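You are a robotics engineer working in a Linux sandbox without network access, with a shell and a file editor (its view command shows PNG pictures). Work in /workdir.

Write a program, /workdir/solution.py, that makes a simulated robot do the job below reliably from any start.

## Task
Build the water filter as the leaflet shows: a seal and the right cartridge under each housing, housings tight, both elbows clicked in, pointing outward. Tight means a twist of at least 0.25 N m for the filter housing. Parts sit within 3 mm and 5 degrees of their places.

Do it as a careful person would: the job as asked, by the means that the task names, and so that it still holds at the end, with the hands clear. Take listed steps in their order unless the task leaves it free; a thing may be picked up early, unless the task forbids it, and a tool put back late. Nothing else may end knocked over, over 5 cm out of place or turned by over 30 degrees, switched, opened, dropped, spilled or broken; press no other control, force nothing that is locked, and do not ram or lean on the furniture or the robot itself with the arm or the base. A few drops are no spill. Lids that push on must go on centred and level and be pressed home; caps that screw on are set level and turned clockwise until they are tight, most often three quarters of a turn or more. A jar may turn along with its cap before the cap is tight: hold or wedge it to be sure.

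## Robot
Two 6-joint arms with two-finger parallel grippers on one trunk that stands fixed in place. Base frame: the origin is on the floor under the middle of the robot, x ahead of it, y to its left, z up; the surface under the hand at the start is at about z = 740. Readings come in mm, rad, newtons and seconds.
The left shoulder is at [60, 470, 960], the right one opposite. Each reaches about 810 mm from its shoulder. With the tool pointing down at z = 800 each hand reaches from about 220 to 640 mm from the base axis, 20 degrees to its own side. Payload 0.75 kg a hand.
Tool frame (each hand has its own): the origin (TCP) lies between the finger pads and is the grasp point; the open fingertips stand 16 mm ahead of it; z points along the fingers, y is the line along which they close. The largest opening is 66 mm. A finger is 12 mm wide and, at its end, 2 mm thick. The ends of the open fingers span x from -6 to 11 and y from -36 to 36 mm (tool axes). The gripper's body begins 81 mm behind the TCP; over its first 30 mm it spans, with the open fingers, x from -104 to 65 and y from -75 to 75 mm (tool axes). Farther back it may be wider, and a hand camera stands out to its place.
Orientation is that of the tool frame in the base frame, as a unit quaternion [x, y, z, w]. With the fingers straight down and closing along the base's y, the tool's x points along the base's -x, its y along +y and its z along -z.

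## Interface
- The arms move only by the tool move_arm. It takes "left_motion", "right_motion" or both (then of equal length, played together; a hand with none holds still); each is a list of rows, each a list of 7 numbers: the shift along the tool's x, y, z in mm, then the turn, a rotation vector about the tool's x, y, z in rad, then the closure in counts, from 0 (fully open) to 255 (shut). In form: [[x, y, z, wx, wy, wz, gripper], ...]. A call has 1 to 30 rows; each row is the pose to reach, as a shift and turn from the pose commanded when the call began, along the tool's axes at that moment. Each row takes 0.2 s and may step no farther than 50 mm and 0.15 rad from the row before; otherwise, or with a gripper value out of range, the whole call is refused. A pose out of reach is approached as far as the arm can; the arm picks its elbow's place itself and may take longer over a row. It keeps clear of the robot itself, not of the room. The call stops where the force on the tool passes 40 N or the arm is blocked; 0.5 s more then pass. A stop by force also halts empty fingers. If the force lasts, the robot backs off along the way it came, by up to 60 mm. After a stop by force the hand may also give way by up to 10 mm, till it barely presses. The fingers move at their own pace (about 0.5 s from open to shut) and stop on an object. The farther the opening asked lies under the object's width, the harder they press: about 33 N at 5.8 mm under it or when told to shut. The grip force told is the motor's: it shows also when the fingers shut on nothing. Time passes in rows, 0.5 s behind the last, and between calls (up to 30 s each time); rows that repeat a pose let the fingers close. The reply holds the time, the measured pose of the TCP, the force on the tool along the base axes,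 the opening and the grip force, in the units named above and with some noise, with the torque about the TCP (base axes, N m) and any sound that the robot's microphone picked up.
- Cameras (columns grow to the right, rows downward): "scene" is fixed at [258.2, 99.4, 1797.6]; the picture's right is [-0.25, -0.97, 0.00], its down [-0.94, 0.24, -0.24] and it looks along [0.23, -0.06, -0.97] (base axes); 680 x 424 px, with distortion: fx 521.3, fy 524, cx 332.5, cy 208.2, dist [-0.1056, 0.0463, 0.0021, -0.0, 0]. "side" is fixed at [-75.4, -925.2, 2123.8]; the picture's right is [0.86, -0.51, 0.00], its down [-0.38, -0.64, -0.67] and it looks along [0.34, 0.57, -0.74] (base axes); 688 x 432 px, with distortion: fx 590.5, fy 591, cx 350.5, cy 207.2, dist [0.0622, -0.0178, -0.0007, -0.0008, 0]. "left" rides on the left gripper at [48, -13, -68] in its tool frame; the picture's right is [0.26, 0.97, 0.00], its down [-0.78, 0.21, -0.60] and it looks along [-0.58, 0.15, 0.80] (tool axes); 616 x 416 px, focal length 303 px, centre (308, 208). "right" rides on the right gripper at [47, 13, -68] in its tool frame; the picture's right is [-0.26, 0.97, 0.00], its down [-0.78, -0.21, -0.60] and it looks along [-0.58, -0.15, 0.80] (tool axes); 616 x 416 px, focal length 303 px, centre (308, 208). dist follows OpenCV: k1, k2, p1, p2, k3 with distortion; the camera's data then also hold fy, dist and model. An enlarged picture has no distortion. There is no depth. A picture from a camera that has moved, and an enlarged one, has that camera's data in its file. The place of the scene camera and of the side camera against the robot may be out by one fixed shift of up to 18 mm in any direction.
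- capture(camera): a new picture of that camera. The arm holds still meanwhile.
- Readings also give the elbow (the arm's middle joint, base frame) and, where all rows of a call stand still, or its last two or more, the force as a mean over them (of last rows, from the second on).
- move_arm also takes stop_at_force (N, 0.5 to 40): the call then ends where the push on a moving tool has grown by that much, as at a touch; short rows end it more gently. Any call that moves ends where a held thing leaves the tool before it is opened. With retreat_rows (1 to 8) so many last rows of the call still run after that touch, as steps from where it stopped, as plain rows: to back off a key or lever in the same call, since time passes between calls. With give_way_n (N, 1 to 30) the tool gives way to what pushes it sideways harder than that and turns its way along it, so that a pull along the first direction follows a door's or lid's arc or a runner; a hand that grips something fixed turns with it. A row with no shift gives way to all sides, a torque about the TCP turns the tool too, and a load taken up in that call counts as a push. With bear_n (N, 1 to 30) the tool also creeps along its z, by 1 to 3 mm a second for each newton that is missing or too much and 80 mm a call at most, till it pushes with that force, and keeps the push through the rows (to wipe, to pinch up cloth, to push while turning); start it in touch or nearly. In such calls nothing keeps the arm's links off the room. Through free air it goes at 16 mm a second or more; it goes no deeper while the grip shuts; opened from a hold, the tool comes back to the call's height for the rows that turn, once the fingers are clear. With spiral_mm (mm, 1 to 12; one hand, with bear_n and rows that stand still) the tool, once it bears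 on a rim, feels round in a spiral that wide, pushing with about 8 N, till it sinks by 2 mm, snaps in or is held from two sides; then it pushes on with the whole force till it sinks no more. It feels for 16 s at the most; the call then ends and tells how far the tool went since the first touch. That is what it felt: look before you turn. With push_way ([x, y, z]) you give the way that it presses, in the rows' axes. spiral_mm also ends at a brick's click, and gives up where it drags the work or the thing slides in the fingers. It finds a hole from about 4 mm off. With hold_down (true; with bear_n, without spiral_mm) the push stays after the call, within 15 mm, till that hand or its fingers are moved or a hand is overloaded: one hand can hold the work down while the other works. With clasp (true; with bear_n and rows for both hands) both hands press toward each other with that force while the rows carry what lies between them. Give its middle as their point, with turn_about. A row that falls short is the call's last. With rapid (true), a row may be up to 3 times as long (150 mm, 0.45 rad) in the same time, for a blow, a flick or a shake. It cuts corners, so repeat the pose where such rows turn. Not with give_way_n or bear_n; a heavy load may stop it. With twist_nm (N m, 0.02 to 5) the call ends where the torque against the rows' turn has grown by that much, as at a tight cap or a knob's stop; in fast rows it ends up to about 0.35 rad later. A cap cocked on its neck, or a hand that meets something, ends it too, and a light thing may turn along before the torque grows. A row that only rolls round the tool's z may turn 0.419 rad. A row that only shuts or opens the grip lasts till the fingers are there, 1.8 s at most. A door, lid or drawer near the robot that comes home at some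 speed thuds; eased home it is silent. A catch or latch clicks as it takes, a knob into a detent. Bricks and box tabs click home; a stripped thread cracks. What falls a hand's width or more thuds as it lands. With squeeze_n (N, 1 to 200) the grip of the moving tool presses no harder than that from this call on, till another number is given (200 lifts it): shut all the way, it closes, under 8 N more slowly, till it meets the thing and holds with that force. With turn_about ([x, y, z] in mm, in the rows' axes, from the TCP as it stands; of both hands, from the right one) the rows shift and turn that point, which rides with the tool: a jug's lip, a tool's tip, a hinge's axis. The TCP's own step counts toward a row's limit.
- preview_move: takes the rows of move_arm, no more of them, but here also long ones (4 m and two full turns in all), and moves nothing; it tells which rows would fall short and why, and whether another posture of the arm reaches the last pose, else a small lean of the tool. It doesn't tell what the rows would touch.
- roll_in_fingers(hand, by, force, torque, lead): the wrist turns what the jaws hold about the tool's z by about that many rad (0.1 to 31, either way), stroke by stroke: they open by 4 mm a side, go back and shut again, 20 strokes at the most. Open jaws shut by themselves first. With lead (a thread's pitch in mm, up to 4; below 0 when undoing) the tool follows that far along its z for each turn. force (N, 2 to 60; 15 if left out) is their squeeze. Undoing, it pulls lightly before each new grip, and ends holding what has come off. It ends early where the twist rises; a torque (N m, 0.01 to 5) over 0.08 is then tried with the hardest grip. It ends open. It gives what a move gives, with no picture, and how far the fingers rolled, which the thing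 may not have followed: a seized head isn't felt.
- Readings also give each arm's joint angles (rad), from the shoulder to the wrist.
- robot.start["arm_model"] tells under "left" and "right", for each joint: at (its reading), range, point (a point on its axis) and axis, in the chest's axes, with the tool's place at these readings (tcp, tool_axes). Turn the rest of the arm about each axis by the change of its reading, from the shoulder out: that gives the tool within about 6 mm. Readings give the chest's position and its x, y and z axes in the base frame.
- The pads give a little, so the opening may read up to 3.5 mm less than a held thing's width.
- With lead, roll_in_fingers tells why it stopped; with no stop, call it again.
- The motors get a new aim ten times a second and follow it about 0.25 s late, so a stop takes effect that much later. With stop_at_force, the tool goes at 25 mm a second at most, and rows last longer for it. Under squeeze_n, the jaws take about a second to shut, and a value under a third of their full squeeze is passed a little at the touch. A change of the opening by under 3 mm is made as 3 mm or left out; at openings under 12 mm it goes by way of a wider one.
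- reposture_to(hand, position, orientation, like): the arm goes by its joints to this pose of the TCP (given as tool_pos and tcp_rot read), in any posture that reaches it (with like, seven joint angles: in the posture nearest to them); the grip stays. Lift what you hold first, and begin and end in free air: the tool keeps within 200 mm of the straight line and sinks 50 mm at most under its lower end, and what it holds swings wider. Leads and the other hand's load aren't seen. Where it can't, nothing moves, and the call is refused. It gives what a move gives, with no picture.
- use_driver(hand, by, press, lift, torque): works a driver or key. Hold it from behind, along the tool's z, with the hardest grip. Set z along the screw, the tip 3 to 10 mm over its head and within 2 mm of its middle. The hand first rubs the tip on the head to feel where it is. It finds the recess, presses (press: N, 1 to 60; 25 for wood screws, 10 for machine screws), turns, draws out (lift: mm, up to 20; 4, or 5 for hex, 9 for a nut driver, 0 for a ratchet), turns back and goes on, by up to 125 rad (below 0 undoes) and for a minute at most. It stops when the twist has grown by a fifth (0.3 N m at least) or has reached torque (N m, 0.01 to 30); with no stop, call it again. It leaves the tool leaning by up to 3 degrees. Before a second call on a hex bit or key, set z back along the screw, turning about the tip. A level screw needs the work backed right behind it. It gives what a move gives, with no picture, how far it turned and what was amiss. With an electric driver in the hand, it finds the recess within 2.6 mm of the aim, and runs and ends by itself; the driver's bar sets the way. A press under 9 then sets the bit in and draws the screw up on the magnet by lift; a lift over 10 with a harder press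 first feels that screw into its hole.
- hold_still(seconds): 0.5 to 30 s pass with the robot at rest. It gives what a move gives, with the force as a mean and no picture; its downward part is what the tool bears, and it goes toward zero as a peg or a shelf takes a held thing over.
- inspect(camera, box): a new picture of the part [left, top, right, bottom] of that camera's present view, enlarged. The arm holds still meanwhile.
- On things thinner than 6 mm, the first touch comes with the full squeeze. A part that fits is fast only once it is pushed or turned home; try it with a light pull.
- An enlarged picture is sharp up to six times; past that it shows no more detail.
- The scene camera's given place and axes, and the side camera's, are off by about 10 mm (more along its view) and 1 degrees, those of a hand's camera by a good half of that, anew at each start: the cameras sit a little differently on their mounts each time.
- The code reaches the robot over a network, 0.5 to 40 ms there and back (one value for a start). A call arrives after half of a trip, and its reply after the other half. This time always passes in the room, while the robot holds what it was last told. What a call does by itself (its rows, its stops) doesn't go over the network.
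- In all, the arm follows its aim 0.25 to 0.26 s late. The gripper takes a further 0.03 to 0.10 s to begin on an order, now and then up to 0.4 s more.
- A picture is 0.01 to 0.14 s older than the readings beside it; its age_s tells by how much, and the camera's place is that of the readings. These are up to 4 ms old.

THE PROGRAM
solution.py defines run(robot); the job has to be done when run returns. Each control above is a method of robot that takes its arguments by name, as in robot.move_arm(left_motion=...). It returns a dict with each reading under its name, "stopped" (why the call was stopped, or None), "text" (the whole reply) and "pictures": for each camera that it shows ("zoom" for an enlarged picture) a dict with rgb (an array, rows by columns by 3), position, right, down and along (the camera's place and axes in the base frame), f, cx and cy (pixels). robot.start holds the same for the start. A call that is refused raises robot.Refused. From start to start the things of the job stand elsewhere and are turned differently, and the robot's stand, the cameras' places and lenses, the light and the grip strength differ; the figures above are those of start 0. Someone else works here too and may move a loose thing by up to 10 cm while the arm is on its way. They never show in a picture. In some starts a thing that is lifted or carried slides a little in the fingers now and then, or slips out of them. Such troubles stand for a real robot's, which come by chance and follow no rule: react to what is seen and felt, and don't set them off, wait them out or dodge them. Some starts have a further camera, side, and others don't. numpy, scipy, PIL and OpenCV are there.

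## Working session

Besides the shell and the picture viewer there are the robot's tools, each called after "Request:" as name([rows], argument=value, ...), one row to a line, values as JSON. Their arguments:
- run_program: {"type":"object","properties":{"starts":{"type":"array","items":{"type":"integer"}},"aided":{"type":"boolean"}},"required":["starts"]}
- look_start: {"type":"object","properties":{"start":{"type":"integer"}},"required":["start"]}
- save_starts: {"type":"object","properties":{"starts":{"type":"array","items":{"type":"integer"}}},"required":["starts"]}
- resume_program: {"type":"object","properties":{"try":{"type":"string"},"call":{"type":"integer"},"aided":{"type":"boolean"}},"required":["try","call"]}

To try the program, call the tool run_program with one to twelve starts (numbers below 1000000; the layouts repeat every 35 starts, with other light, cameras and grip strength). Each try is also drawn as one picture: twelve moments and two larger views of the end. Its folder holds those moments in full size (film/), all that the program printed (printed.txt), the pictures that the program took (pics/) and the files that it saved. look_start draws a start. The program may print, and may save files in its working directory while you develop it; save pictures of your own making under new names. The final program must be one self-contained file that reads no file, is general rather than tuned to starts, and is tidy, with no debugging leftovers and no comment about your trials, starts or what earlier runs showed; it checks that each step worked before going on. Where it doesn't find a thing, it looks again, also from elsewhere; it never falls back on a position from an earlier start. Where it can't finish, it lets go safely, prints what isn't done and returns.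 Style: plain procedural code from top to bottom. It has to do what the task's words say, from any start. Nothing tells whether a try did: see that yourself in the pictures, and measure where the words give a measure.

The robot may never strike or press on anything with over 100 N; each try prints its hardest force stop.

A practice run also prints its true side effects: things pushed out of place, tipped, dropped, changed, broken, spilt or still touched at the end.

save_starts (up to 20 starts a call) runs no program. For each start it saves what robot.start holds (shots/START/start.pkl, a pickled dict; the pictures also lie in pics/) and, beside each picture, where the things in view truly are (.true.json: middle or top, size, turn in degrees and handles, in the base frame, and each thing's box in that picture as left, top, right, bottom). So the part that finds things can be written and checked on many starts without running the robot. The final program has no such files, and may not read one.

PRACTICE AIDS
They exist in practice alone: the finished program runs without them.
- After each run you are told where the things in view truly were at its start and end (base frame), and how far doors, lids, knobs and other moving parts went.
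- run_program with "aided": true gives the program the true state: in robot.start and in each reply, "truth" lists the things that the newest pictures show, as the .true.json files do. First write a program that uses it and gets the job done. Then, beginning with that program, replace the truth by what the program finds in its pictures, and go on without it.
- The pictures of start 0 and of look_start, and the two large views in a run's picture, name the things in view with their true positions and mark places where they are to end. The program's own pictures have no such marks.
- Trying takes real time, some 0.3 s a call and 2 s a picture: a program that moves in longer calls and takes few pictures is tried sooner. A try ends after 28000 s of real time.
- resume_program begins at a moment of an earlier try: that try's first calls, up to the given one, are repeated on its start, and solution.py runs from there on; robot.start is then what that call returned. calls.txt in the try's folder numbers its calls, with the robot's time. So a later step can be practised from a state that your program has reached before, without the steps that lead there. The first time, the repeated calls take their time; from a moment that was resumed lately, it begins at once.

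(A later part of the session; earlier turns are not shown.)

```bash
cd /workdir && cat src/30_vision.py src/35_pictures.py src/40_things.py
```

```text
# ---------------------------------------------------------------- cameras and outline fitting

def as_view(picture, T=None):
    """A picture with its lens data; T replaces the camera pose that came with it."""
    if T is None:
        U, _, V = np.linalg.svd(np.array([picture["right"], picture["down"], picture["along"]]).T)
        T = pose(picture["position"], U @ V)
    dist = picture.get("dist")
    return Record(T=T, f=np.array([picture["f"], picture.get("fy", picture["f"])], float),
                  centre=np.array([picture["cx"], picture["cy"]]) - 0.5,
                  dist=None if dist is None else np.array(dist, float),
                  rgb=np.asarray(picture["rgb"], np.float32), channels={}, hidden=None)


def pixel(view, points):
    """Pixels of points given in the camera's own frame."""
    x = points[..., :2] / np.maximum(points[..., 2:], 1.0)
    if view.dist is not None:
        k1, k2, p1, p2, k3 = view.dist
        a, b = x[..., 0], x[..., 1]
        r = np.minimum(a * a + b * b, 1.5)
        gain = 1 + r * (k1 + r * (k2 + r * k3))
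        x = np.stack([a * gain + 2 * p1 * a * b + p2 * (r + 2 * a * a),
                      b * gain + p1 * (r + 2 * b * b) + 2 * p2 * a * b], -1)
    return x * view.f + view.centre


def project(view, points):
    return pixel(view, apply(inv(view.T), points))


def at_height(view, pixels, z):
    """Where the rays through these pixels meet the level z."""
    x = (np.asarray(pixels, float) - view.centre) / view.f
    if view.dist is not None:
        x = cv2.undistortPoints(x.reshape(-1, 1, 2), np.eye(3), view.dist).reshape(x.shape)
    ray = np.concatenate([x, np.ones_like(x[..., :1])], -1) @ view.T[:3, :3].T
    return view.T[:3, 3] + ray * (z - view.T[2, 3]) / ray[..., 2:]


def in_picture(view, u, margin=3):
    size = np.array(view.rgb.shape[1::-1])
    return ((u > margin) & (u < size - 1 - margin)).all(-1)


def sample(image, u):
    """Image values at (fractional) pixels."""
    flat = u.reshape(-1, 2).astype(np.float32)
    grid = np.pad(flat, ((0, -len(flat) % 512 + 512), (0, 0))).reshape(-1, 512, 2)
    values = cv2.remap(image, grid, None, cv2.INTER_LINEAR, borderMode=cv2.BORDER_REPLICATE)
    return values.reshape((-1,) + image.shape[2:])[:len(flat)].reshape(u.shape[:-1] + image.shape[2:])


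def channel(view, colour):
    """An image that is high on things of this colour."""
    if colour not in view.channels:
        r, g, b = np.moveaxis(cv2.GaussianBlur(view.rgb, (0, 0), 0.7), 2, 0)
        grey = (r + g + b) / 3
        if colour == "blue":
            image = (b - r) / (0.5 * (b + r) + 90)
        elif colour == "red":
            image = (r - g) / (0.5 * (r + g) + 90)
        elif colour == "orange":
            image = (r - b) / (0.5 * (r + b) + 90)
        elif colour == "white":
            image = np.log(np.minimum(np.minimum(r, g), b) + 120) * 1.6
        else:
            image = -np.log(np.maximum(np.maximum(r, g), b) + 60) * 1.2
        view.channels[colour] = image.astype(np.float32)
    return view.channels[colour]


def hulls(view, M, pieces):
    """For each convex piece at pose M (camera frame): its outline's corners, own and in pixels."""
    result = []
    for piece in pieces:
        seen = apply(M, piece)
        if seen[:, 2].min() < 8:
            continue
        u = pixel(view, seen)
        order = cv2.convexHull(u.astype(np.float32), clockwise=False, returnPoints=False)[:, 0]
        if len(order) > 2:
            result.append((piece[order], u[order], seen[order, 2]))
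    return result


def covered(u, corners, margin=0.0):
    """Which pixels lie within a convex outline, grown by the margin."""
    edge = unit(np.roll(corners, -1, 0) - corners)
    normal = np.stack([edge[:, 1], -edge[:, 0]], 1)
    return (u @ normal.T - (corners * normal).sum(1)).max(1) < margin


def silhouette(view, M, pieces, count=160):
    """Points on the outer outline of convex pieces, with their outward normals in the picture."""
    shapes = hulls(view, M, pieces)
    points, normals = [np.zeros((0, 3))], [np.zeros((0, 2))]
    if shapes:
        extent = np.ptp(np.clip(np.concatenate([s[1] for s in shapes]), 0, 700), axis=0)
        spacing = max(2 * extent.sum() / count, 0.7)
    for k, (own, u, depth) in enumerate(shapes):
        step = np.roll(u, -1, 0) - u
        run = np.r_[0, np.cumsum(norm(step))]
        along = np.arange(spacing / 2, run[-1], spacing)
        i = np.searchsorted(run, along, "right") - 1
        j = (i + 1) % len(u)
        t = (along - run[i]) / (run[i + 1] - run[i])
        normal = unit(np.stack([step[i, 1], -step[i, 0]], 1))
        outside = u[i] + t[:, None] * step[i] + 0.6 * normal
        keep = in_picture(view, outside)
        for other, shape in enumerate(shapes):
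            if other != k:
                keep &= ~covered(outside, shape[1])
        t = t * depth[i] / (t * depth[i] + (1 - t) * depth[j])
        points.append((own[i] + t[:, None] * (own[j] - own[i]))[keep])
        normals.append(normal[keep])
    return np.concatenate(points), np.concatenate(normals)


def crease(view, M, marks):
    """The same for fixed edges; each mark is a point, its tangent and the way to the low side."""
    seen = apply(M, marks[:, 0])
    u = pixel(view, seen)
    tangent, low = (pixel(view, seen + 0.1 * marks[:, k] @ M[:3, :3].T) - u for k in (1, 2))
    normal = unit(np.stack([tangent[:, 1], -tangent[:, 0]], 1))
    normal *= np.sign((normal * low).sum(1))[:, None]
    keep = (seen[:, 2] > 8) & in_picture(view, u)
    return marks[keep, 0], normal[keep]


def round_marks(centre, radius, n, sign=1):
    out = circle(1, 0, n)
    return np.stack([centre + radius * out, np.cross(UP, out), sign * out], 1)


def straight_marks(a, b, low, n):
    a, b = np.array(a, float), np.array(b, float)
    t = (np.arange(n)[:, None] + 0.5) / n
    return np.stack([a + (b - a) * t, np.tile(unit(b - a), (n, 1)), np.tile(low, (n, 1))], 1)


def torus_marks(M, radius, tube, n=64):
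    """Inner and outer outline of a ring as the camera sees it."""
    middle = circle(radius, tube, n)
    tangent = np.cross(UP, circle(1, 0, n))
    across = unit(np.cross(tangent, middle - inv(M)[:3, 3]))
    return np.concatenate([np.stack([middle + s * tube * across, tangent, s * across], 1) for s in (1, -1)])


def edges(view, M, model, count):
    """Edge points of a model at pose M (camera frame), and their normals in the picture."""
    found = [silhouette(view, M, model.pieces, count)]
    if model.torus:
        found.append(crease(view, M, torus_marks(M, *model.torus)))
    if model.marks is not None:
        found.append(crease(view, M, model.marks))
    return [np.concatenate(column) for column in zip(*found)]


def outline(view, M, model):
    """The edge points that nothing known hides, with their normals and pixels."""
    points, normals = edges(view, M, model, 160)
    u = pixel(view, apply(M, points))
    if view.hidden is not None and len(u):
        keep = sample(view.hidden, u) > apply(M, points)[:, 2]
        points, normals, u = points[keep], normals[keep], u[keep]
    return points, normals, u


def edge_offsets(view, model, u, normals, spread):
    """Distance along each normal to the likeliest edge, and how clear that edge is (0 to 1)."""
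    reach = int(2.5 * spread + 3)
    s = np.arange(-reach, reach + 0.01, 0.5)
    profile = sample(channel(view, model.colour), u[:, None] + normals[:, None] * s[None, :, None])
    fall = profile[:, :-2] - profile[:, 2:]
    fall = np.abs(fall) if model.either_way else np.maximum(fall, 0)
    s = s[1:-1]
    best = (fall ** 2 / (1 + fall / (4 * model.contrast)) * np.exp(-s ** 2 / (2 * spread ** 2))).argmax(1)
    weight = fall ** 2 * (np.abs(s[None] - s[best][:, None]) <= 1.6)
    strength = fall[np.arange(len(best)), best]
    return (weight * s).sum(1) / (weight.sum(1) + 1e-12), strength ** 2 / (strength ** 2 + model.contrast ** 2)


def edge_terms(view, T, model, spread):
    """Edge offsets of a model at pose T, their change with the model's own twist, and weights."""
    M = inv(view.T) @ T
    points, normals, u = outline(view, M, model)
    if len(points) < 4:
        return np.zeros(0), np.zeros((0, 6)), np.zeros(0)
    offsets, clear = edge_offsets(view, model, u, normals, spread)
    seen = apply(M, points)
    grad = np.stack([((pixel(view, seen + 0.01 * axis) - u) * normals).sum(1) / 0.01 for axis in M[:3, :3].T], 1)
    return offsets, np.hstack([grad, np.cross(points, grad)]), clear


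def doubt(T, frame, shift, turn):
    """Covariance of pose T that may be off by so much along and about the axes of a frame."""
    R = frame[:3, :3]
    lever = np.cross(R.T, T[:3, 3] - frame[:3, 3]).T
    A = np.block([[R, lever], [np.zeros((3, 3)), R]]) * np.r_[np.broadcast_to(shift, 3), np.broadcast_to(turn, 3)]
    return A @ A.T


def fit_pose(views, model, T, covariance, spreads=(8, 6, 4, 3, 2, 1.5, 1.2), prior=None):
    """Fits a model's outline to the views from pose T; it is drawn toward the prior pose (or T).

    The result holds the pose, the share of the outline that lies on clear edges, their count,
    and the information that the edges gave.
    """
    prior = T if prior is None else prior
    stiffness = np.linalg.inv(covariance)
    for spread in spreads:
        terms = [edge_terms(view, T, model, spread) for view in views]
        offsets, J, clear = (np.concatenate(column) for column in zip(*terms))
        if len(offsets) < 12:
            return Record(T=prior, share=0.0, count=0, info=np.zeros((6, 6)))
        J = J @ np.kron(np.eye(2), T[:3, :3].T)
        x = np.zeros(6)
        for k in range(6):
            scale = spread * (1.0 if k < 2 else 0.5)
            weight = clear / (1 + ((offsets - J @ x) / scale) ** 2) ** 2 / spread ** 2
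            info = J.T @ (J * weight[:, None])
            x = np.linalg.solve(info + stiffness, J.T @ (weight * offsets) - stiffness @ difference(T, prior))
        T = pose(T[:3, 3] + x[:3], rot(x[3:]) @ T[:3, :3])
    good = (np.abs(offsets - J @ x) < spreads[-1]) & (clear > 0.35)
    return Record(T=T, share=good.mean(), count=int(good.sum()), info=info)


def edge_field(view, model, blur):
    """Direction in which the model's channel falls, of length near 1 on clear edges."""
    key = (model.colour, model.contrast, blur)
    if key not in view.channels:
        image = cv2.GaussianBlur(channel(view, model.colour), (0, 0), blur)
        field = -np.dstack([cv2.Sobel(image, cv2.CV_32F, 1, 0), cv2.Sobel(image, cv2.CV_32F, 0, 1)]) / 8
        view.channels[key] = field / (norm(field)[..., None] + np.float32(0.25 * model.contrast / (blur + 0.5)))
    return view.channels[key]


def move_scores(view, model, T, moves, blur, count=70):
    """How well the outline at pose T, after each of the moves, lies on edges (0 to 1)."""
    points, normals = edges(view, inv(view.T) @ T, model, count)
    if len(points) < 12:
        return np.zeros(len(moves))
    keep = np.linspace(0, len(points) - 1, min(count, len(points))).astype(int)
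    seen = apply(inv(view.T) @ moves @ T, points[keep])
    u = pixel(view, seen)
    match = (sample(edge_field(view, model, blur), u) * normals[keep]).sum(-1)
    match = (np.abs(match) if model.either_way else np.maximum(match, 0)) ** 3 * in_picture(view, u)
    if view.hidden is None:
        return match.mean(1)
    shown = sample(view.hidden, u) > seen[..., 2]
    return (match * shown).sum(1) / np.where(shown, 1, 0.3).sum(1)


def grid(reach, pitch):
    """Points that fill a box of these half sizes."""
    lines = [np.arange(-(r // p), r // p + 1) * p for r, p in zip(reach, np.broadcast_to(pitch, len(reach)))]
    return np.stack(np.meshgrid(*lines), -1).reshape(-1, len(reach))


def best_start(view, model, poses, moves, blur):
    """Of these poses, each after every one of the moves, the one whose outline meets the most edges."""
    scores = np.array([move_scores(view, model, T, moves, blur) for T in poses])
    i, j = np.unravel_index(scores.argmax(), scores.shape)
    return moves[j] @ poses[i]


def make_model(colour, pieces=(), marks=None, torus=None, contrast=0.04, either_way=False):
    return Record(colour=colour, pieces=list(pieces), marks=marks, torus=torus, contrast=contrast,
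                  either_way=either_way)


# ---------------------------------------------------------------- taking pictures

TABLE = 740.0
WORK_AREA = cuboid([200, -700, TABLE], [860, 700, TABLE + 60])


def enlarge(job, camera, box, T=None):
    """An enlarged view of a box (left, top, right, bottom) of a camera's picture."""
    height, width = job.robot.start["pictures"][camera]["rgb"].shape[:2]
    box = np.clip(np.round(box), 0, [width, height, width, height]).astype(int)
    return as_view(job.robot.inspect(camera=camera, box=box.tolist())["pictures"]["zoom"], T)


def table_view(job):
    """The work area as the scene camera sees it, stitched from enlarged pictures."""
    whole = as_view(job.robot.start["pictures"]["scene"], job.scene)
    size = np.array(whole.rgb.shape[1::-1])
    corners = np.clip(project(whole, WORK_AREA), 0, size)
    low, span = corners.min(0), np.ptp(corners, axis=0)
    scale = norm(whole.T[:3, 3] - WORK_AREA.mean(0)) / whole.f[0] / 1.35
    counts = np.ceil(span * scale / size - 0.15).astype(int)
    tile = span / counts
    tiles = [enlarge(job, "scene", np.r_[low + tile * k - 8, low + tile * k + tile + 8], whole.T)
             for k in np.ndindex(*counts)]
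    f = whole.f[0] * scale
    first = np.min([-t.centre / t.f for t in tiles], 0) * f
    last = np.max([(t.rgb.shape[1::-1] - t.centre) / t.f for t in tiles], 0) * f
    rgb = np.empty(tuple((last - first).astype(int)[::-1]) + (3,), np.float32)
    rgb[:] = np.median(tiles[0].rgb, (0, 1))
    for t in tiles:
        warp = np.c_[np.diag(f / t.f), -t.centre * f / t.f - first]
        cv2.warpAffine(t.rgb, warp, rgb.shape[1::-1], rgb, cv2.INTER_LINEAR, cv2.BORDER_TRANSPARENT)
    return Record(T=whole.T, f=np.array([f, f]), centre=-first, dist=None, rgb=rgb, channels={}, hidden=None)


# ---------------------------------------------------------------- shapes of the things

DECK = 40.0                      # height of the manifold's top over the table
PITCH, PORT = 85.0, 148.0        # bosses and ports along the manifold
BOSS, SPIGOT = 12.0, 30.0        # their heights over the manifold's top

MANIFOLD = make_model("white", marks=np.concatenate(
    [straight_marks([s * 40.1, -170, 0], [s * 40.1, 170, 0], [s, 0, 0], 70) for s in (-1, 1)]
    + [straight_marks([-40, s * 170, 0], [40, s * 170, 0], [0, s, 0], 24) for s in (-1, 1)]
    + [round_marks([0, s * PORT, 1.4], 10.35, 20, -1) for s in (-1, 1)]
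    + [round_marks([0, s * PITCH, BOSS + 0.2], 21.5, 30) for s in (-1, 0, 1)]
    + [round_marks([0, s * PITCH, SPIGOT], 4.95, 10) for s in (-1, 0, 1)]))


def block(low, high, T=np.eye(4), is_round=False):
    """A box that takes up room; a round one is a cylinder about its z axis."""
    low, high = np.array(low, float), np.array(high, float)
    return Record(T=T @ pose((low + high) / 2), half=(high - low) / 2, is_round=is_round)


def drum(radius, bottom, top, T=np.eye(4)):
    return block([-radius, -radius, bottom], [radius, radius, top], T, True)


def resting(R, middle, height, turns):
    """Poses with the middle over the origin and this far above the table, turned all ways."""
    lying = pose([0, 0, TABLE + height], R) @ pose(-np.array(middle, float))
    return [pose(R=spin(2, angle)) @ lying for angle in turns]


def fan(count, span=2 * np.pi):
    return np.arange(count) * span / count


def make_kind(name, model, blocks, middle, rests, level, pitch):
    """level: how far its colour channel stands out; pitch: step of the search for it."""
    return Record(name=name, model=model, blocks=blocks, middle=np.array(middle, float), rests=rests,
                  level=level, pitch=pitch)


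def cartridge_kind(name, colour, level):
    bore = round_marks([0, 0, 102], 8.2, 24, 1 if colour == "black" else -1)
    model = make_model(colour, [lathe((20.9, 0), (20.9, 102))], bore, either_way=colour == "white")
    rests = resting(np.eye(3), [0, 0, 51], 51, [0]) + resting(spin(1, np.pi / 2), [0, 0, 51], 21, fan(24))
    return make_kind(name, model, [drum(21, 0, 102)], [0, 0, 51], rests, level, 4)


def elbow_kind(colour):
    branch = pose([0, 0, 18.1], spin(1, np.pi / 2))
    model = make_model(colour, [lathe((3.25, -15.7), (4.7, -13.7), (4.7, 0), n=20),
                                lathe((9, 0), (9, 24.9), (6.3, 28), n=24),
                                apply(branch, lathe((7.85, 0), (7.85, 22), n=24))], contrast=0.06)
    blocks = [drum(4.7, -15.7, 0), drum(9, 0, 28), drum(7.85, 0, 25, branch)]
    rests = [T for s in (1, -1) for T in resting(spin(0, s * np.pi / 2), [4, 0, 12], 9, fan(24))]
    return make_kind(colour + " elbow", model, blocks, [4, 0, 12], rests, 0.25, 2.5)


HOUSING = make_kind(
    "housing",
    make_model("blue", [lathe((29, 0), (29, 14)), lathe((27.6, 14), (27.6, 117.4), (20.4, 122)),
                        lathe((17.4, 122), (17.4, 142), n=6)], contrast=0.06),
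    [drum(29, 0, 14), drum(27.6, 14, 121), drum(17.4, 121, 142)], [0, 0, 65],
    resting(np.eye(3), [0, 0, 65], 65, [0]) + resting(spin(1, 1.584), [0, 0, 65], 28.3, fan(36)), 0.25, 5)
SEAL = make_kind("seal", make_model("black", torus=(26.3, 2.0), contrast=0.08), [drum(28.3, 0, 4)], [0, 0, 2],
                 [pose([0, 0, TABLE])], 0.35, 2)
CARTRIDGES = [cartridge_kind("sediment cartridge", "white", 0.25), cartridge_kind("carbon cartridge", "black", 0.15),
              cartridge_kind("softener cartridge", "orange", 0.4)]
ELBOWS = [elbow_kind("red"), elbow_kind("blue")]
BOARD = make_kind(
    "board", make_model("orange", [cuboid([-110, -65, 0], [110, 65, 7])]),
    [block([-110, -65, 0], [110, 65, 8])] + [drum(12, 0, 21, pose([85, y, 0])) for y in (-27, 27)]
    + [block([x - 14, y - 31, 0], [x + 14, y + 31, 18]) for x, y in ((-77, -32), (13, -32), (-32, 31))],
    [0, 0, 0], resting(np.eye(3), [0, 0, 0], 0, fan(36, np.pi) - np.pi), 0.25, 6)
LEAFLET = make_kind(
    "leaflet", make_model("white", [np.array([[0, s * 210, 0] for s in (-1, 1)]
                                             + [[149, s * 210, 265] for s in (-1, 1)], float)]),
    [block([0, -210, 0], [90, 210, 304], pose(R=spin(1, 0.512)))],
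    [40, 0, 70], resting(np.eye(3), [40, 0, 70], 70, np.radians(np.arange(-20, 21, 2))), 0.15, 6)
BASE = make_kind(
    "manifold", MANIFOLD,
    [block([-40, -170, -DECK], [40, 170, 0]), block([-46, -190, -DECK], [46, 190, 4 - DECK])]
    + [drum(r, 0, h, pose([0, y, 0])) for y in (-PITCH, 0, PITCH) for r, h in ((23, BOSS), (6, SPIGOT))],
    [0, 0, 0], resting(np.eye(3), [0, 0, 0], DECK, np.radians(np.arange(-20, 21, 2))), 0.15, 4)
PARTS = [HOUSING] * 3 + CARTRIDGES + ELBOWS + [SEAL] * 3


def middle(thing):
    return apply(thing.T, thing.kind.middle)


# ---------------------------------------------------------------- finding things

def hide_behind(view, T, pieces):
    """Notes in the view that these convex pieces hide what lies behind them."""
    if view.hidden is None:
        view.hidden = np.full(view.rgb.shape[:2], 1e4, np.float32)
    for _, u, depth in hulls(view, inv(view.T) @ T, pieces):
        mask = np.zeros(view.hidden.shape, np.uint8)
        corners = np.clip(u, -5000, 5000).round().astype(np.int32)
        cv2.fillConvexPoly(mask, corners, 1)
        cv2.polylines(mask, [corners], True, 1, 5)
        view.hidden[(mask > 0) & (view.hidden > depth.min())] = depth.min()


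def rest_doubt(kind, T, across):
    """How a thing that rests somewhere may be off: mostly along its support."""
    centre = pose(apply(T, kind.middle))
    if kind in ELBOWS:
        return doubt(T, centre, [across, across, 3], [0.12, 0.12, 0.2])
    return doubt(T, centre, [across, across, 1.5], [0.006, 0.006, 0.15]) + doubt(T, T, 0, [0, 0, 0.3 * (kind is HOUSING)])


def ground(fixtures, points):
    """Height over the table of the flat top that lies under each point."""
    height = np.zeros(len(points))
    for fixture in fixtures:
        for part in fixture.kind.blocks:
            T = fixture.T @ part.T
            if not part.is_round and lean(T) < 0.1:
                over = (np.abs(apply(inv(T), points))[:, :2] < part.half[:2] + 3).all(1)
                height = np.maximum(height, over * (T[2, 3] + part.half[2] - TABLE))
    return height


def likeness(view, kind, T):
    """How much the view looks like this kind of thing at pose T, by outline and by colour (0 to 1)."""
    score = move_scores(view, kind.model, T, np.eye(4)[None], 0.8, 200)[0]
    _, _, u = outline(view, inv(view.T) @ T, kind.model)
    if len(u) < 12:
        return 0.0
    if kind.model.pieces:
        image = channel(view, kind.model.colour)
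        inside = np.concatenate([u + share * (u.mean(0) - u) for share in (0.15, 0.3, 0.5)])
        tint = np.percentile(sample(image, inside), 75) - np.median(image[::8, ::8])
        score *= np.clip(tint / kind.level, 0, 1)
    return score


def scan(view, kind, centre, reach, fixtures=(), count=8):
    """Fits of a kind of thing at rest within reach (x, y) of the centre, the best first."""
    pixels_per_mm = view.f[0] / norm(view.T[:3, 3] - np.r_[centre[:2], TABLE])
    image = channel(view, kind.model.colour)
    marked = (image - np.median(image[::8, ::8]) > kind.level).astype(np.uint8)
    marked = cv2.dilate(marked, np.ones((int(50 * pixels_per_mm) + 1,) * 2, np.uint8))
    spots = grid((*reach, 0), kind.pitch) + np.r_[centre[:2], 0]
    u = project(view, spots + apply(kind.rests[0], kind.middle))
    spots = spots[in_picture(view, u) & (sample(marked, u) > 0)]
    spots[:, 2] = ground(fixtures, spots)
    cells, cell = np.unique(np.round(spots / 60) * 60, axis=0, return_inverse=True)
    blur = round(max(0.8, 0.4 * kind.pitch * pixels_per_mm), 1)
    found = []
    for k, place in enumerate(cells):
        moves = pose(spots[cell.ravel() == k] - place)
        for rest in kind.rests:
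            scores = move_scores(view, kind.model, shifted(rest, place), moves, blur, 48)
            found.append((scores.max(), moves[scores.argmax()] @ shifted(rest, place)))
    fits, tried = [], []
    for _, T in sorted(found, key=lambda item: -item[0])[:300]:
        if len(tried) < count and all(norm(apply(T, kind.middle) - apply(S, kind.middle)) > 25
                                      or np.trace(T[:3, :3] @ S[:3, :3].T) < 2.5 for S in tried):
            tried.append(T)
            fit = fit_pose([view], kind.model, T, rest_doubt(kind, T, 6), blur * np.array([2, 1.5, 1, 1]) + 0.4)
            fit.score = likeness(view, kind, fit.T)
            fits.append(fit)
    return sorted(fits, key=lambda fit: -fit.score)
```

```bash
cd /workdir && cat src/50_room.py src/60_calibration.py src/65_survey.py
```

```text
# ---------------------------------------------------------------- room for the arms

PAD = 3.0  # the pads' middle along the tool's x


def finger_section(z, opening, side):
    """Corners of a finger's cross section at the tool's z."""
    back = 16 - z
    xs = (max(-1.85 - 0.346 * back, -32), min(8.03 + 0.205 * back + 0.7 * max(back - 55, 0), 38))
    ys = (0.09 * back, min(1.5 + 0.418 * back, 31))
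    return np.array([[x, side * (opening / 2 + y), z] for x in xs for y in ys])


def finger_model(opening):
    """The edges of the two fingers that stand out in their own camera's picture."""
    marks = []
    for side in (-1, 1):
        tip, root = finger_section(16, opening, side), finger_section(-27, opening, side)
        marks += [straight_marks(tip[0], root[0], [0, -side, 0], 36)[1:],
                  straight_marks(tip[3], root[3], [1, 0, 0], 36)[1:],
                  straight_marks(tip[0], tip[2], [0, -side, 0], 14)[1:-1]]
    return make_model("black", marks=np.concatenate(marks), contrast=0.1)


def finger_points(opening):
    sections = [finger_section(z, opening, side) for side in (-1, 1) for z in (16, 8, -2, -14, -28, -44, -60, -76)]
    return np.concatenate([np.vstack([s, (s[1] + s[3]) / 2]) for s in sections])


GRIPPER_BALLS = np.array(
    [[x, y, -100, 21] for x in (-14, 18) for y in (-58, -29, 0, 29, 58)]
    + [[-50, 0, -108, 22], [-80, 0, -108, 30], [-90, 0, -135, 30], [35, 0, -100, 18],
       [0, 0, -135, 38], [0, 0, -170, 38], [0, 0, -200, 38]], float)


def arm_balls(arm, q):
    """Centres and radii of balls that cover the gripper's body, its camera and the arm's links."""
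    T, elbow, wrist, _ = chain(arm.hand, q)
    balls = np.vstack([GRIPPER_BALLS] + [np.r_[apply(M, [0, 0, -11]), 20] for M in (arm.mount, arm.nominal_mount)])
    links = [wrist + t * (elbow - wrist) for t in np.linspace(0.15, 1, 7)]
    links += [elbow + t * (shoulder(arm.hand) - elbow) for t in np.linspace(0.2, 0.8, 4)]
    centres = np.concatenate([apply(T, balls[:, :3]), np.stack(links, -2)], -2)
    return centres, np.r_[balls[:, 3], np.full(len(links), 45.0)]


def surface_points(kind):
    """Points spread over a thing's blocks, in its own frame."""
    points = []
    for part in kind.blocks:
        levels = np.linspace(-part.half[2], part.half[2], int(part.half[2] / 15) + 2)
        points.append(apply(part.T, lathe(*[(part.half[0], z) for z in levels], n=8)))
    return np.concatenate(points)


def obstacles(job, but=()):
    """The blocks, in the base frame, of everything known that no hand holds."""
    held = [arm.held for arm in job.arms.values()]
    return [Record(T=thing.T @ part.T, half=part.half, is_round=part.is_round)
            for thing in job.fixtures + job.parts if thing.T is not None and not any(thing is t for t in [*but, *held])
            for part in thing.kind.blocks]


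def clearance(blocks, points, radii=0.0, table=True):
    """For each set of balls or points (..., n, 3), its least distance from the blocks and the table."""
    radii = np.broadcast_to(radii, points.shape[-2])
    sets = points.reshape((-1,) + points.shape[-2:]).astype(np.float32)
    least = np.minimum((sets[..., 2] - TABLE - radii).min(1) if table else np.full(len(sets), 60.0), 60)
    low, high = (sets - radii[:, None]).min(1), (sets + radii[:, None]).max(1)
    for part in blocks:
        extent = np.abs(part.T[:3, :3]) @ part.half + 40
        near = ((low < part.T[:3, 3] + extent) & (high > part.T[:3, 3] - extent)).all(1) & (least > -5)
        if near.any():
            own = np.abs(apply(inv(part.T), sets[near]))
            if part.is_round:
                beyond = np.stack([np.hypot(own[..., 0], own[..., 1]) - part.half[0], own[..., 2] - part.half[2]], -1)
            else:
                beyond = own - part.half
            distance = norm(np.maximum(beyond, 0)) + np.minimum(beyond.max(-1), 0)
            least[near] = np.minimum(least[near], (distance - radii).min(1))
    return least.reshape(points.shape[:-2])


def other_arm(job, arm):
    return next(other for other in job.arms.values() if other is not arm)


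def arm_spheres(arm, q):
    """Balls that cover the whole arm with its fingers and its load."""
    centres, radii = arm_balls(arm, q)
    extra = np.array([[0, s * (arm.width / 2 + y), z, r] for s in (-1, 1)
                      for y, z, r in ((2, 8, 10), (6, -12, 16), (12, -45, 28))], float)
    if arm.held:
        load = apply(arm.hold, surface_points(arm.held.kind))
        extra = np.vstack([extra, np.c_[load, np.zeros(len(load))]])
    return np.concatenate([centres, apply(forward(arm.hand, q), extra[:, :3])], -2), np.r_[radii, extra[:, 3]]


def apart(points, radii, arm, q):
    """For each set of balls, its least distance from an arm in a posture."""
    centres, their_radii = arm_spheres(arm, q)
    return (norm(points[..., None, :] - centres) - np.reshape(radii, (-1, 1)) - their_radii).min((-1, -2))


def travel_room(job, arm, q):
    """Clearance of the arm and its load in these postures."""
    own = finger_points(arm.width)
    if arm.held:
        own = np.vstack([own, apply(arm.hold, surface_points(arm.held.kind))])
    centres, radii = arm_balls(arm, q)
    points = np.concatenate([apply(forward(arm.hand, q), own), centres], -2)
    other = other_arm(job, arm)
    return np.minimum(clearance(obstacles(job), points, np.r_[np.zeros(len(own)), radii]),
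                      apart(*arm_spheres(arm, q), other, joints(other)) - 15)


def parked(hand):
    return inverse(hand, pose([270, -620 * SIDE[hand], 1100], tool_axes(0, -0.6 * SIDE[hand])))


def route(job, arm, goal):
    """Postures that lead to the goal posture with room all along, or None."""
    start = joints(arm)

    def raised(q, height):
        T = shifted(forward(arm.hand, q), height * UP)
        while inverse(arm.hand, T)[2] < JOINT_LOW[2]:
            T = shifted(T, 10 * unit(shoulder(arm.hand) - T[:3, 3]))
        via = inverse(arm.hand, T)
        return via if slack(via) > 0 and np.abs(via - q)[3:].max() < 1 else q - [0, height / 500, 0, 0, 0, 0]

    heights = (0, 60, 120, 200, 280)
    ways = [[raised(start, a)] * (a > 0) + [raised(goal, b)] * (b > 0) + [goal]
            for a, b in sorted(((a, b) for a in heights for b in heights), key=sum)]
    ways += [[raised(start, h), parked(arm.hand), raised(goal, h), goal] for h in heights[1:]]
    at_ends = travel_room(job, arm, np.array([start, goal]))
    best = (-np.inf, None)
    for way in ways:
        path = np.concatenate([np.linspace(a, b, int(np.abs(b - a) @ [25, 25, 20, 9, 9, 4]) + 2)
                               for a, b in zip([start] + way, way)])
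        places = forward(arm.hand, path)[:, :3, 3]
        gone = np.r_[0, np.cumsum(norm(np.diff(places, axis=0)) + 60 * np.abs(np.diff(path, axis=0)).max(1))]
        wanted = np.minimum(np.minimum(at_ends[0] - 2 + 0.15 * gone, at_ends[1] - 2 + 0.15 * (gone[-1] - gone)), 35)
        spare = (travel_room(job, arm, path) - wanted).min()
        if spare >= 0:
            return way
        best = max(best, (spare, way), key=lambda item: item[0])
    return best[1] if best[0] > -8 else None


def travel(job, arm, goal):
    """Takes the arm to a posture by a free way; tells whether it got there."""
    way = route(job, arm, goal)
    if way is None:
        return False
    arm.trim = np.zeros(6)
    if follow(job, arm, way, pace=0.7 if arm.held else 1.0, rest=2):
        return False
    if arm.adrift and norm(difference(forward(arm.hand, goal), tool(arm))[:3]) > 6:
        guess_aim(arm)
    arm.adrift = False
    return True


# ---------------------------------------------------------------- calibration

def masked(job, view, but=()):
    """Notes in the view what the arms and the known things, but these, hide."""
    view.hidden = np.full(view.rgb.shape[:2], 1e4, np.float32)
    for thing in job.parts + [f for f in job.fixtures if f.kind is LEAFLET]:
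        if thing.T is not None and not any(thing is t for t in but):
            hide_behind(view, thing.T, thing.kind.model.pieces)
    for arm in job.arms.values():
        T = tool(arm)
        for side in (-1, 1):
            sections = [finger_section(z, arm.width, side) for z in (16, -15, -30, -40, -47, -54, -61, -68, -76)]
            hide_behind(view, T, [np.vstack(pair) for pair in zip(sections, sections[1:])])
        centres, radii = arm_balls(arm, joints(arm))
        for centre, radius in zip(apply(inv(view.T), centres), radii):
            if centre[2] > 3 * radius:
                u = np.clip(pixel(view, centre), -5000, 5000).astype(int)
                cv2.circle(view.hidden, u.tolist(), int(1.2 * radius * view.f[0] / centre[2]), float(centre[2]), -1)
    return view


def hand_view(job, arm):
    picture = job.robot.capture(camera=arm.hand)["pictures"][arm.hand]
    return as_view(picture, tool(arm) @ arm.mount)


def find_mount(arm, view):
    """Measures from the fingers' edges in a view how the camera sits on the gripper."""
    model, place = finger_model(arm.width), np.eye(4)
    view = Record(**{**vars(view), "T": arm.nominal_mount, "hidden": None})
    covariance = doubt(place, view.T, 6, 0.01)
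    starts = [best_start(view, model, [place], pose(grid((18, 18, 4), 2) + [0, 0, z]), 3) for z in (-12, -4, 4, 12)]
    fit = max((fit_pose([view], model, T, covariance, prior=place) for T in starts), key=lambda fit: fit.share)
    if fit.share > max(0.7, arm.mount_share):
        arm.mount_share = fit.share
        arm.mount = arm.finger_mount = inv(fit.T) @ view.T


def find_manifold_in(job, view):
    """Fit of the manifold in a hand camera's view, or None."""
    T, eye = job.manifold.T, view.T[:3, 3]
    turns = Rotation.from_rotvec(grid((0.2, 0.2, 0.08), (0.012, 0.012, 0.04)) @ view.T[:3, :3].T).as_matrix()
    starts = [T, best_start(view, MANIFOLD, [T], pose(eye - turns @ eye, turns), 2.0)]
    fit = max((fit_pose([view], MANIFOLD, S, doubt(S, view.T, 30, 0.08), (12, 10, 8, 6, 4, 3, 2, 1.5, 1.2, 1.2))
               for S in starts), key=lambda fit: fit.share * fit.count)
    return fit if fit.share > 0.7 and fit.count > 110 else None


def calibrate(job):
    """Solves for the manifold's place, the joints' offsets and the mounts from all sightings."""
    arms = list(job.arms.values())
    start = job.manifold.T

    def unpack(x):
        manifold = pose(start[:3, 3] + x[:3], spin(2, x[3]) @ start[:3, :3])
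        return manifold, {arm.hand: (y[:6], arm.finger_mount @ twist(y[6:]))
                          for arm, y in zip(arms, x[4:].reshape(2, 12))}

    def errors(x):
        manifold, own = unpack(x)
        rows = [x / spread]
        for s in job.sightings:
            offsets, mount = own[s.hand]
            rows.append(s.weight @ difference(forward(s.hand, s.read + offsets) @ mount @ s.manifold, manifold))
        return np.concatenate(rows)

    spread = np.r_[30, 30, 0.01, 0.02, np.tile(np.repeat([0.045, 0.5, 0.003], [6, 3, 3]), 2)]
    x = np.zeros(28)
    for _ in range(3):
        e = errors(x)
        J = np.stack([(errors(x + step) - e) * 1e3 for step in np.diag(spread * 1e-3)], 1)
        x -= spread * np.linalg.lstsq(J, e, rcond=None)[0]
    manifold, own = unpack(x)
    for arm in arms:
        arm.offsets, arm.mount = own[arm.hand]
    move = manifold @ inv(start)
    job.scene = move @ job.scene
    for thing in job.fixtures + job.parts:
        if thing.T is not None:
            thing.T = move @ thing.T
    return x, errors(x)[28:].reshape(-1, 6)


def sight_manifold(job, arm):
    """Takes a picture of the manifold and adds it to the calibration; tells whether that worked."""
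    view = hand_view(job, arm)
    if arm.mount_share < 0.95:
        find_mount(arm, view)
        view.T = tool(arm) @ arm.mount
    fit = find_manifold_in(job, masked(job, view))
    if fit is None:
        return False
    covariance = 0.5 * np.linalg.inv(fit.info) + doubt(fit.T, tool(arm), 0.35, 0.002)
    job.sightings.append(Record(hand=arm.hand, read=arm.read, manifold=inv(view.T) @ fit.T,
                                weight=np.linalg.inv(np.linalg.cholesky(covariance))))
    job.last = calibrate(job), fit, view
    return True


def viewpoints(job, arm, target, distances, tilts, room=30, over=0.38):
    """Reachable postures in which the hand camera has the target so far over the picture's middle."""
    toward = heading(target - shoulder(arm.hand))
    R = np.array([tool_axes(tilt, toward + swing, roll) for tilt in tilts for swing in np.linspace(-1.2, 1.2, 7)
                  for roll in fan(4)])
    ahead = arm.mount[:3, :3] @ unit([0, -over, 1])
    T = np.concatenate([pose(target - R @ (arm.mount[:3, 3] + d * ahead), R) for d in distances])
    q = inverse(arm.hand, T)
    q = q[slack(q) > 0.1]
    return q[travel_room(job, arm, q) > room] if len(q) else q


def calibrate_arm(job, arm, count=6):
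    """Looks at the manifold from postures as unlike each other as can be."""
    taken = []
    for _ in range(2 * count):
        seen = sum(s.hand == arm.hand for s in job.sightings)
        if seen >= count:
            break
        target = apply(job.manifold.T, [0, -30 * SIDE[arm.hand], 0])
        if seen:
            q = viewpoints(job, arm, target, (200, 260, 320), (0.15, 0.5, 0.85))
        else:
            q = viewpoints(job, arm, target, (340, 380), (0.3, 0.5), 55)
        if seen:
            choice = q[norm((q[:, None] - taken) * [2, 2, 2, 1, 1.5, 0.5]).min(1).argmax()]
        else:
            choice = q[np.argsort(np.abs(q[:, 3]) + np.abs(q[:, 5]))[3 * len(taken) % len(q)]]
        taken.append(choice)
        if travel(job, arm, choice):
            sight_manifold(job, arm)
    return sum(s.hand == arm.hand for s in job.sightings) >= count - 1


# ---------------------------------------------------------------- survey of the table

def make_job(robot):
    job = Record(robot=robot, arms={hand: make_arm(hand, robot.start) for hand in SIDE}, sightings=[], scene=None,
                 manifold=Record(kind=BASE, T=None), parts=[Record(kind=kind, T=None, done=False) for kind in PARTS])
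    job.fixtures = [job.manifold, Record(kind=LEAFLET, T=None), Record(kind=BOARD, T=None)]
    for arm in job.arms.values():
        view = as_view(robot.start["pictures"][arm.hand])
        arm.nominal_mount = arm.finger_mount = arm.mount = inv(tool(arm)) @ view.T
        arm.mount_share = 0.0
        find_mount(arm, view)
    return job


def park(job, arm):
    return np.abs(joints(arm) - parked(arm.hand)).max() < 0.15 or travel(job, arm, parked(arm.hand))


def find_manifold(job, view):
    """Finds the manifold in the scene camera's view, and sets that camera's pose by it."""
    fits = scan(view, BASE, [500, 0], (160, 260), count=3)
    if not fits or fits[0].score < 0.4:
        return False
    T = pose([*fits[0].T[:2, 3], TABLE + DECK], spin(2, heading(fits[0].T[:3, 0])))
    fit = fit_pose([view], MANIFOLD, T, doubt(T, view.T, 15, 0.015), (4, 3, 2, 1.5, 1.2, 1.2))
    job.scene = view.T = T @ inv(fit.T) @ view.T
    ports = [sample(channel(view, "red"), project(view, apply(T, circle(8, 1.4) + [0, y, 0]))).mean()
             for y in (PORT, -PORT)]
    job.manifold.T = T @ pose(R=spin(2, np.pi * (ports[0] < ports[1])))
    return True


def search(job, view, things):
    """Looks in a view for these things, all over the table."""
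    for thing in things:
        thing.T = None
    for thing in things:
        masked(job, view)
        known = [f for f in job.fixtures if f.T is not None and thing.kind not in (BOARD, LEAFLET)]
        twins = [middle(t) for t in job.parts if t.kind is thing.kind and t.T is not None]
        fits = [fit for fit in scan(view, thing.kind, job.manifold.T[:3, 3] + [50, 0, 0], (370, 640), known)
                if all(norm(apply(fit.T, thing.kind.middle) - twin) > 30 for twin in twins)]
        thing.scores = [round(f.score, 2) for f in fits if norm(f.T[:3, 3] - fits[0].T[:3, 3]) > 30][:1] + [round(fits[0].score, 2)] if fits else []
        if fits and fits[0].score > 0.4:
            thing.T = fits[0].T
```

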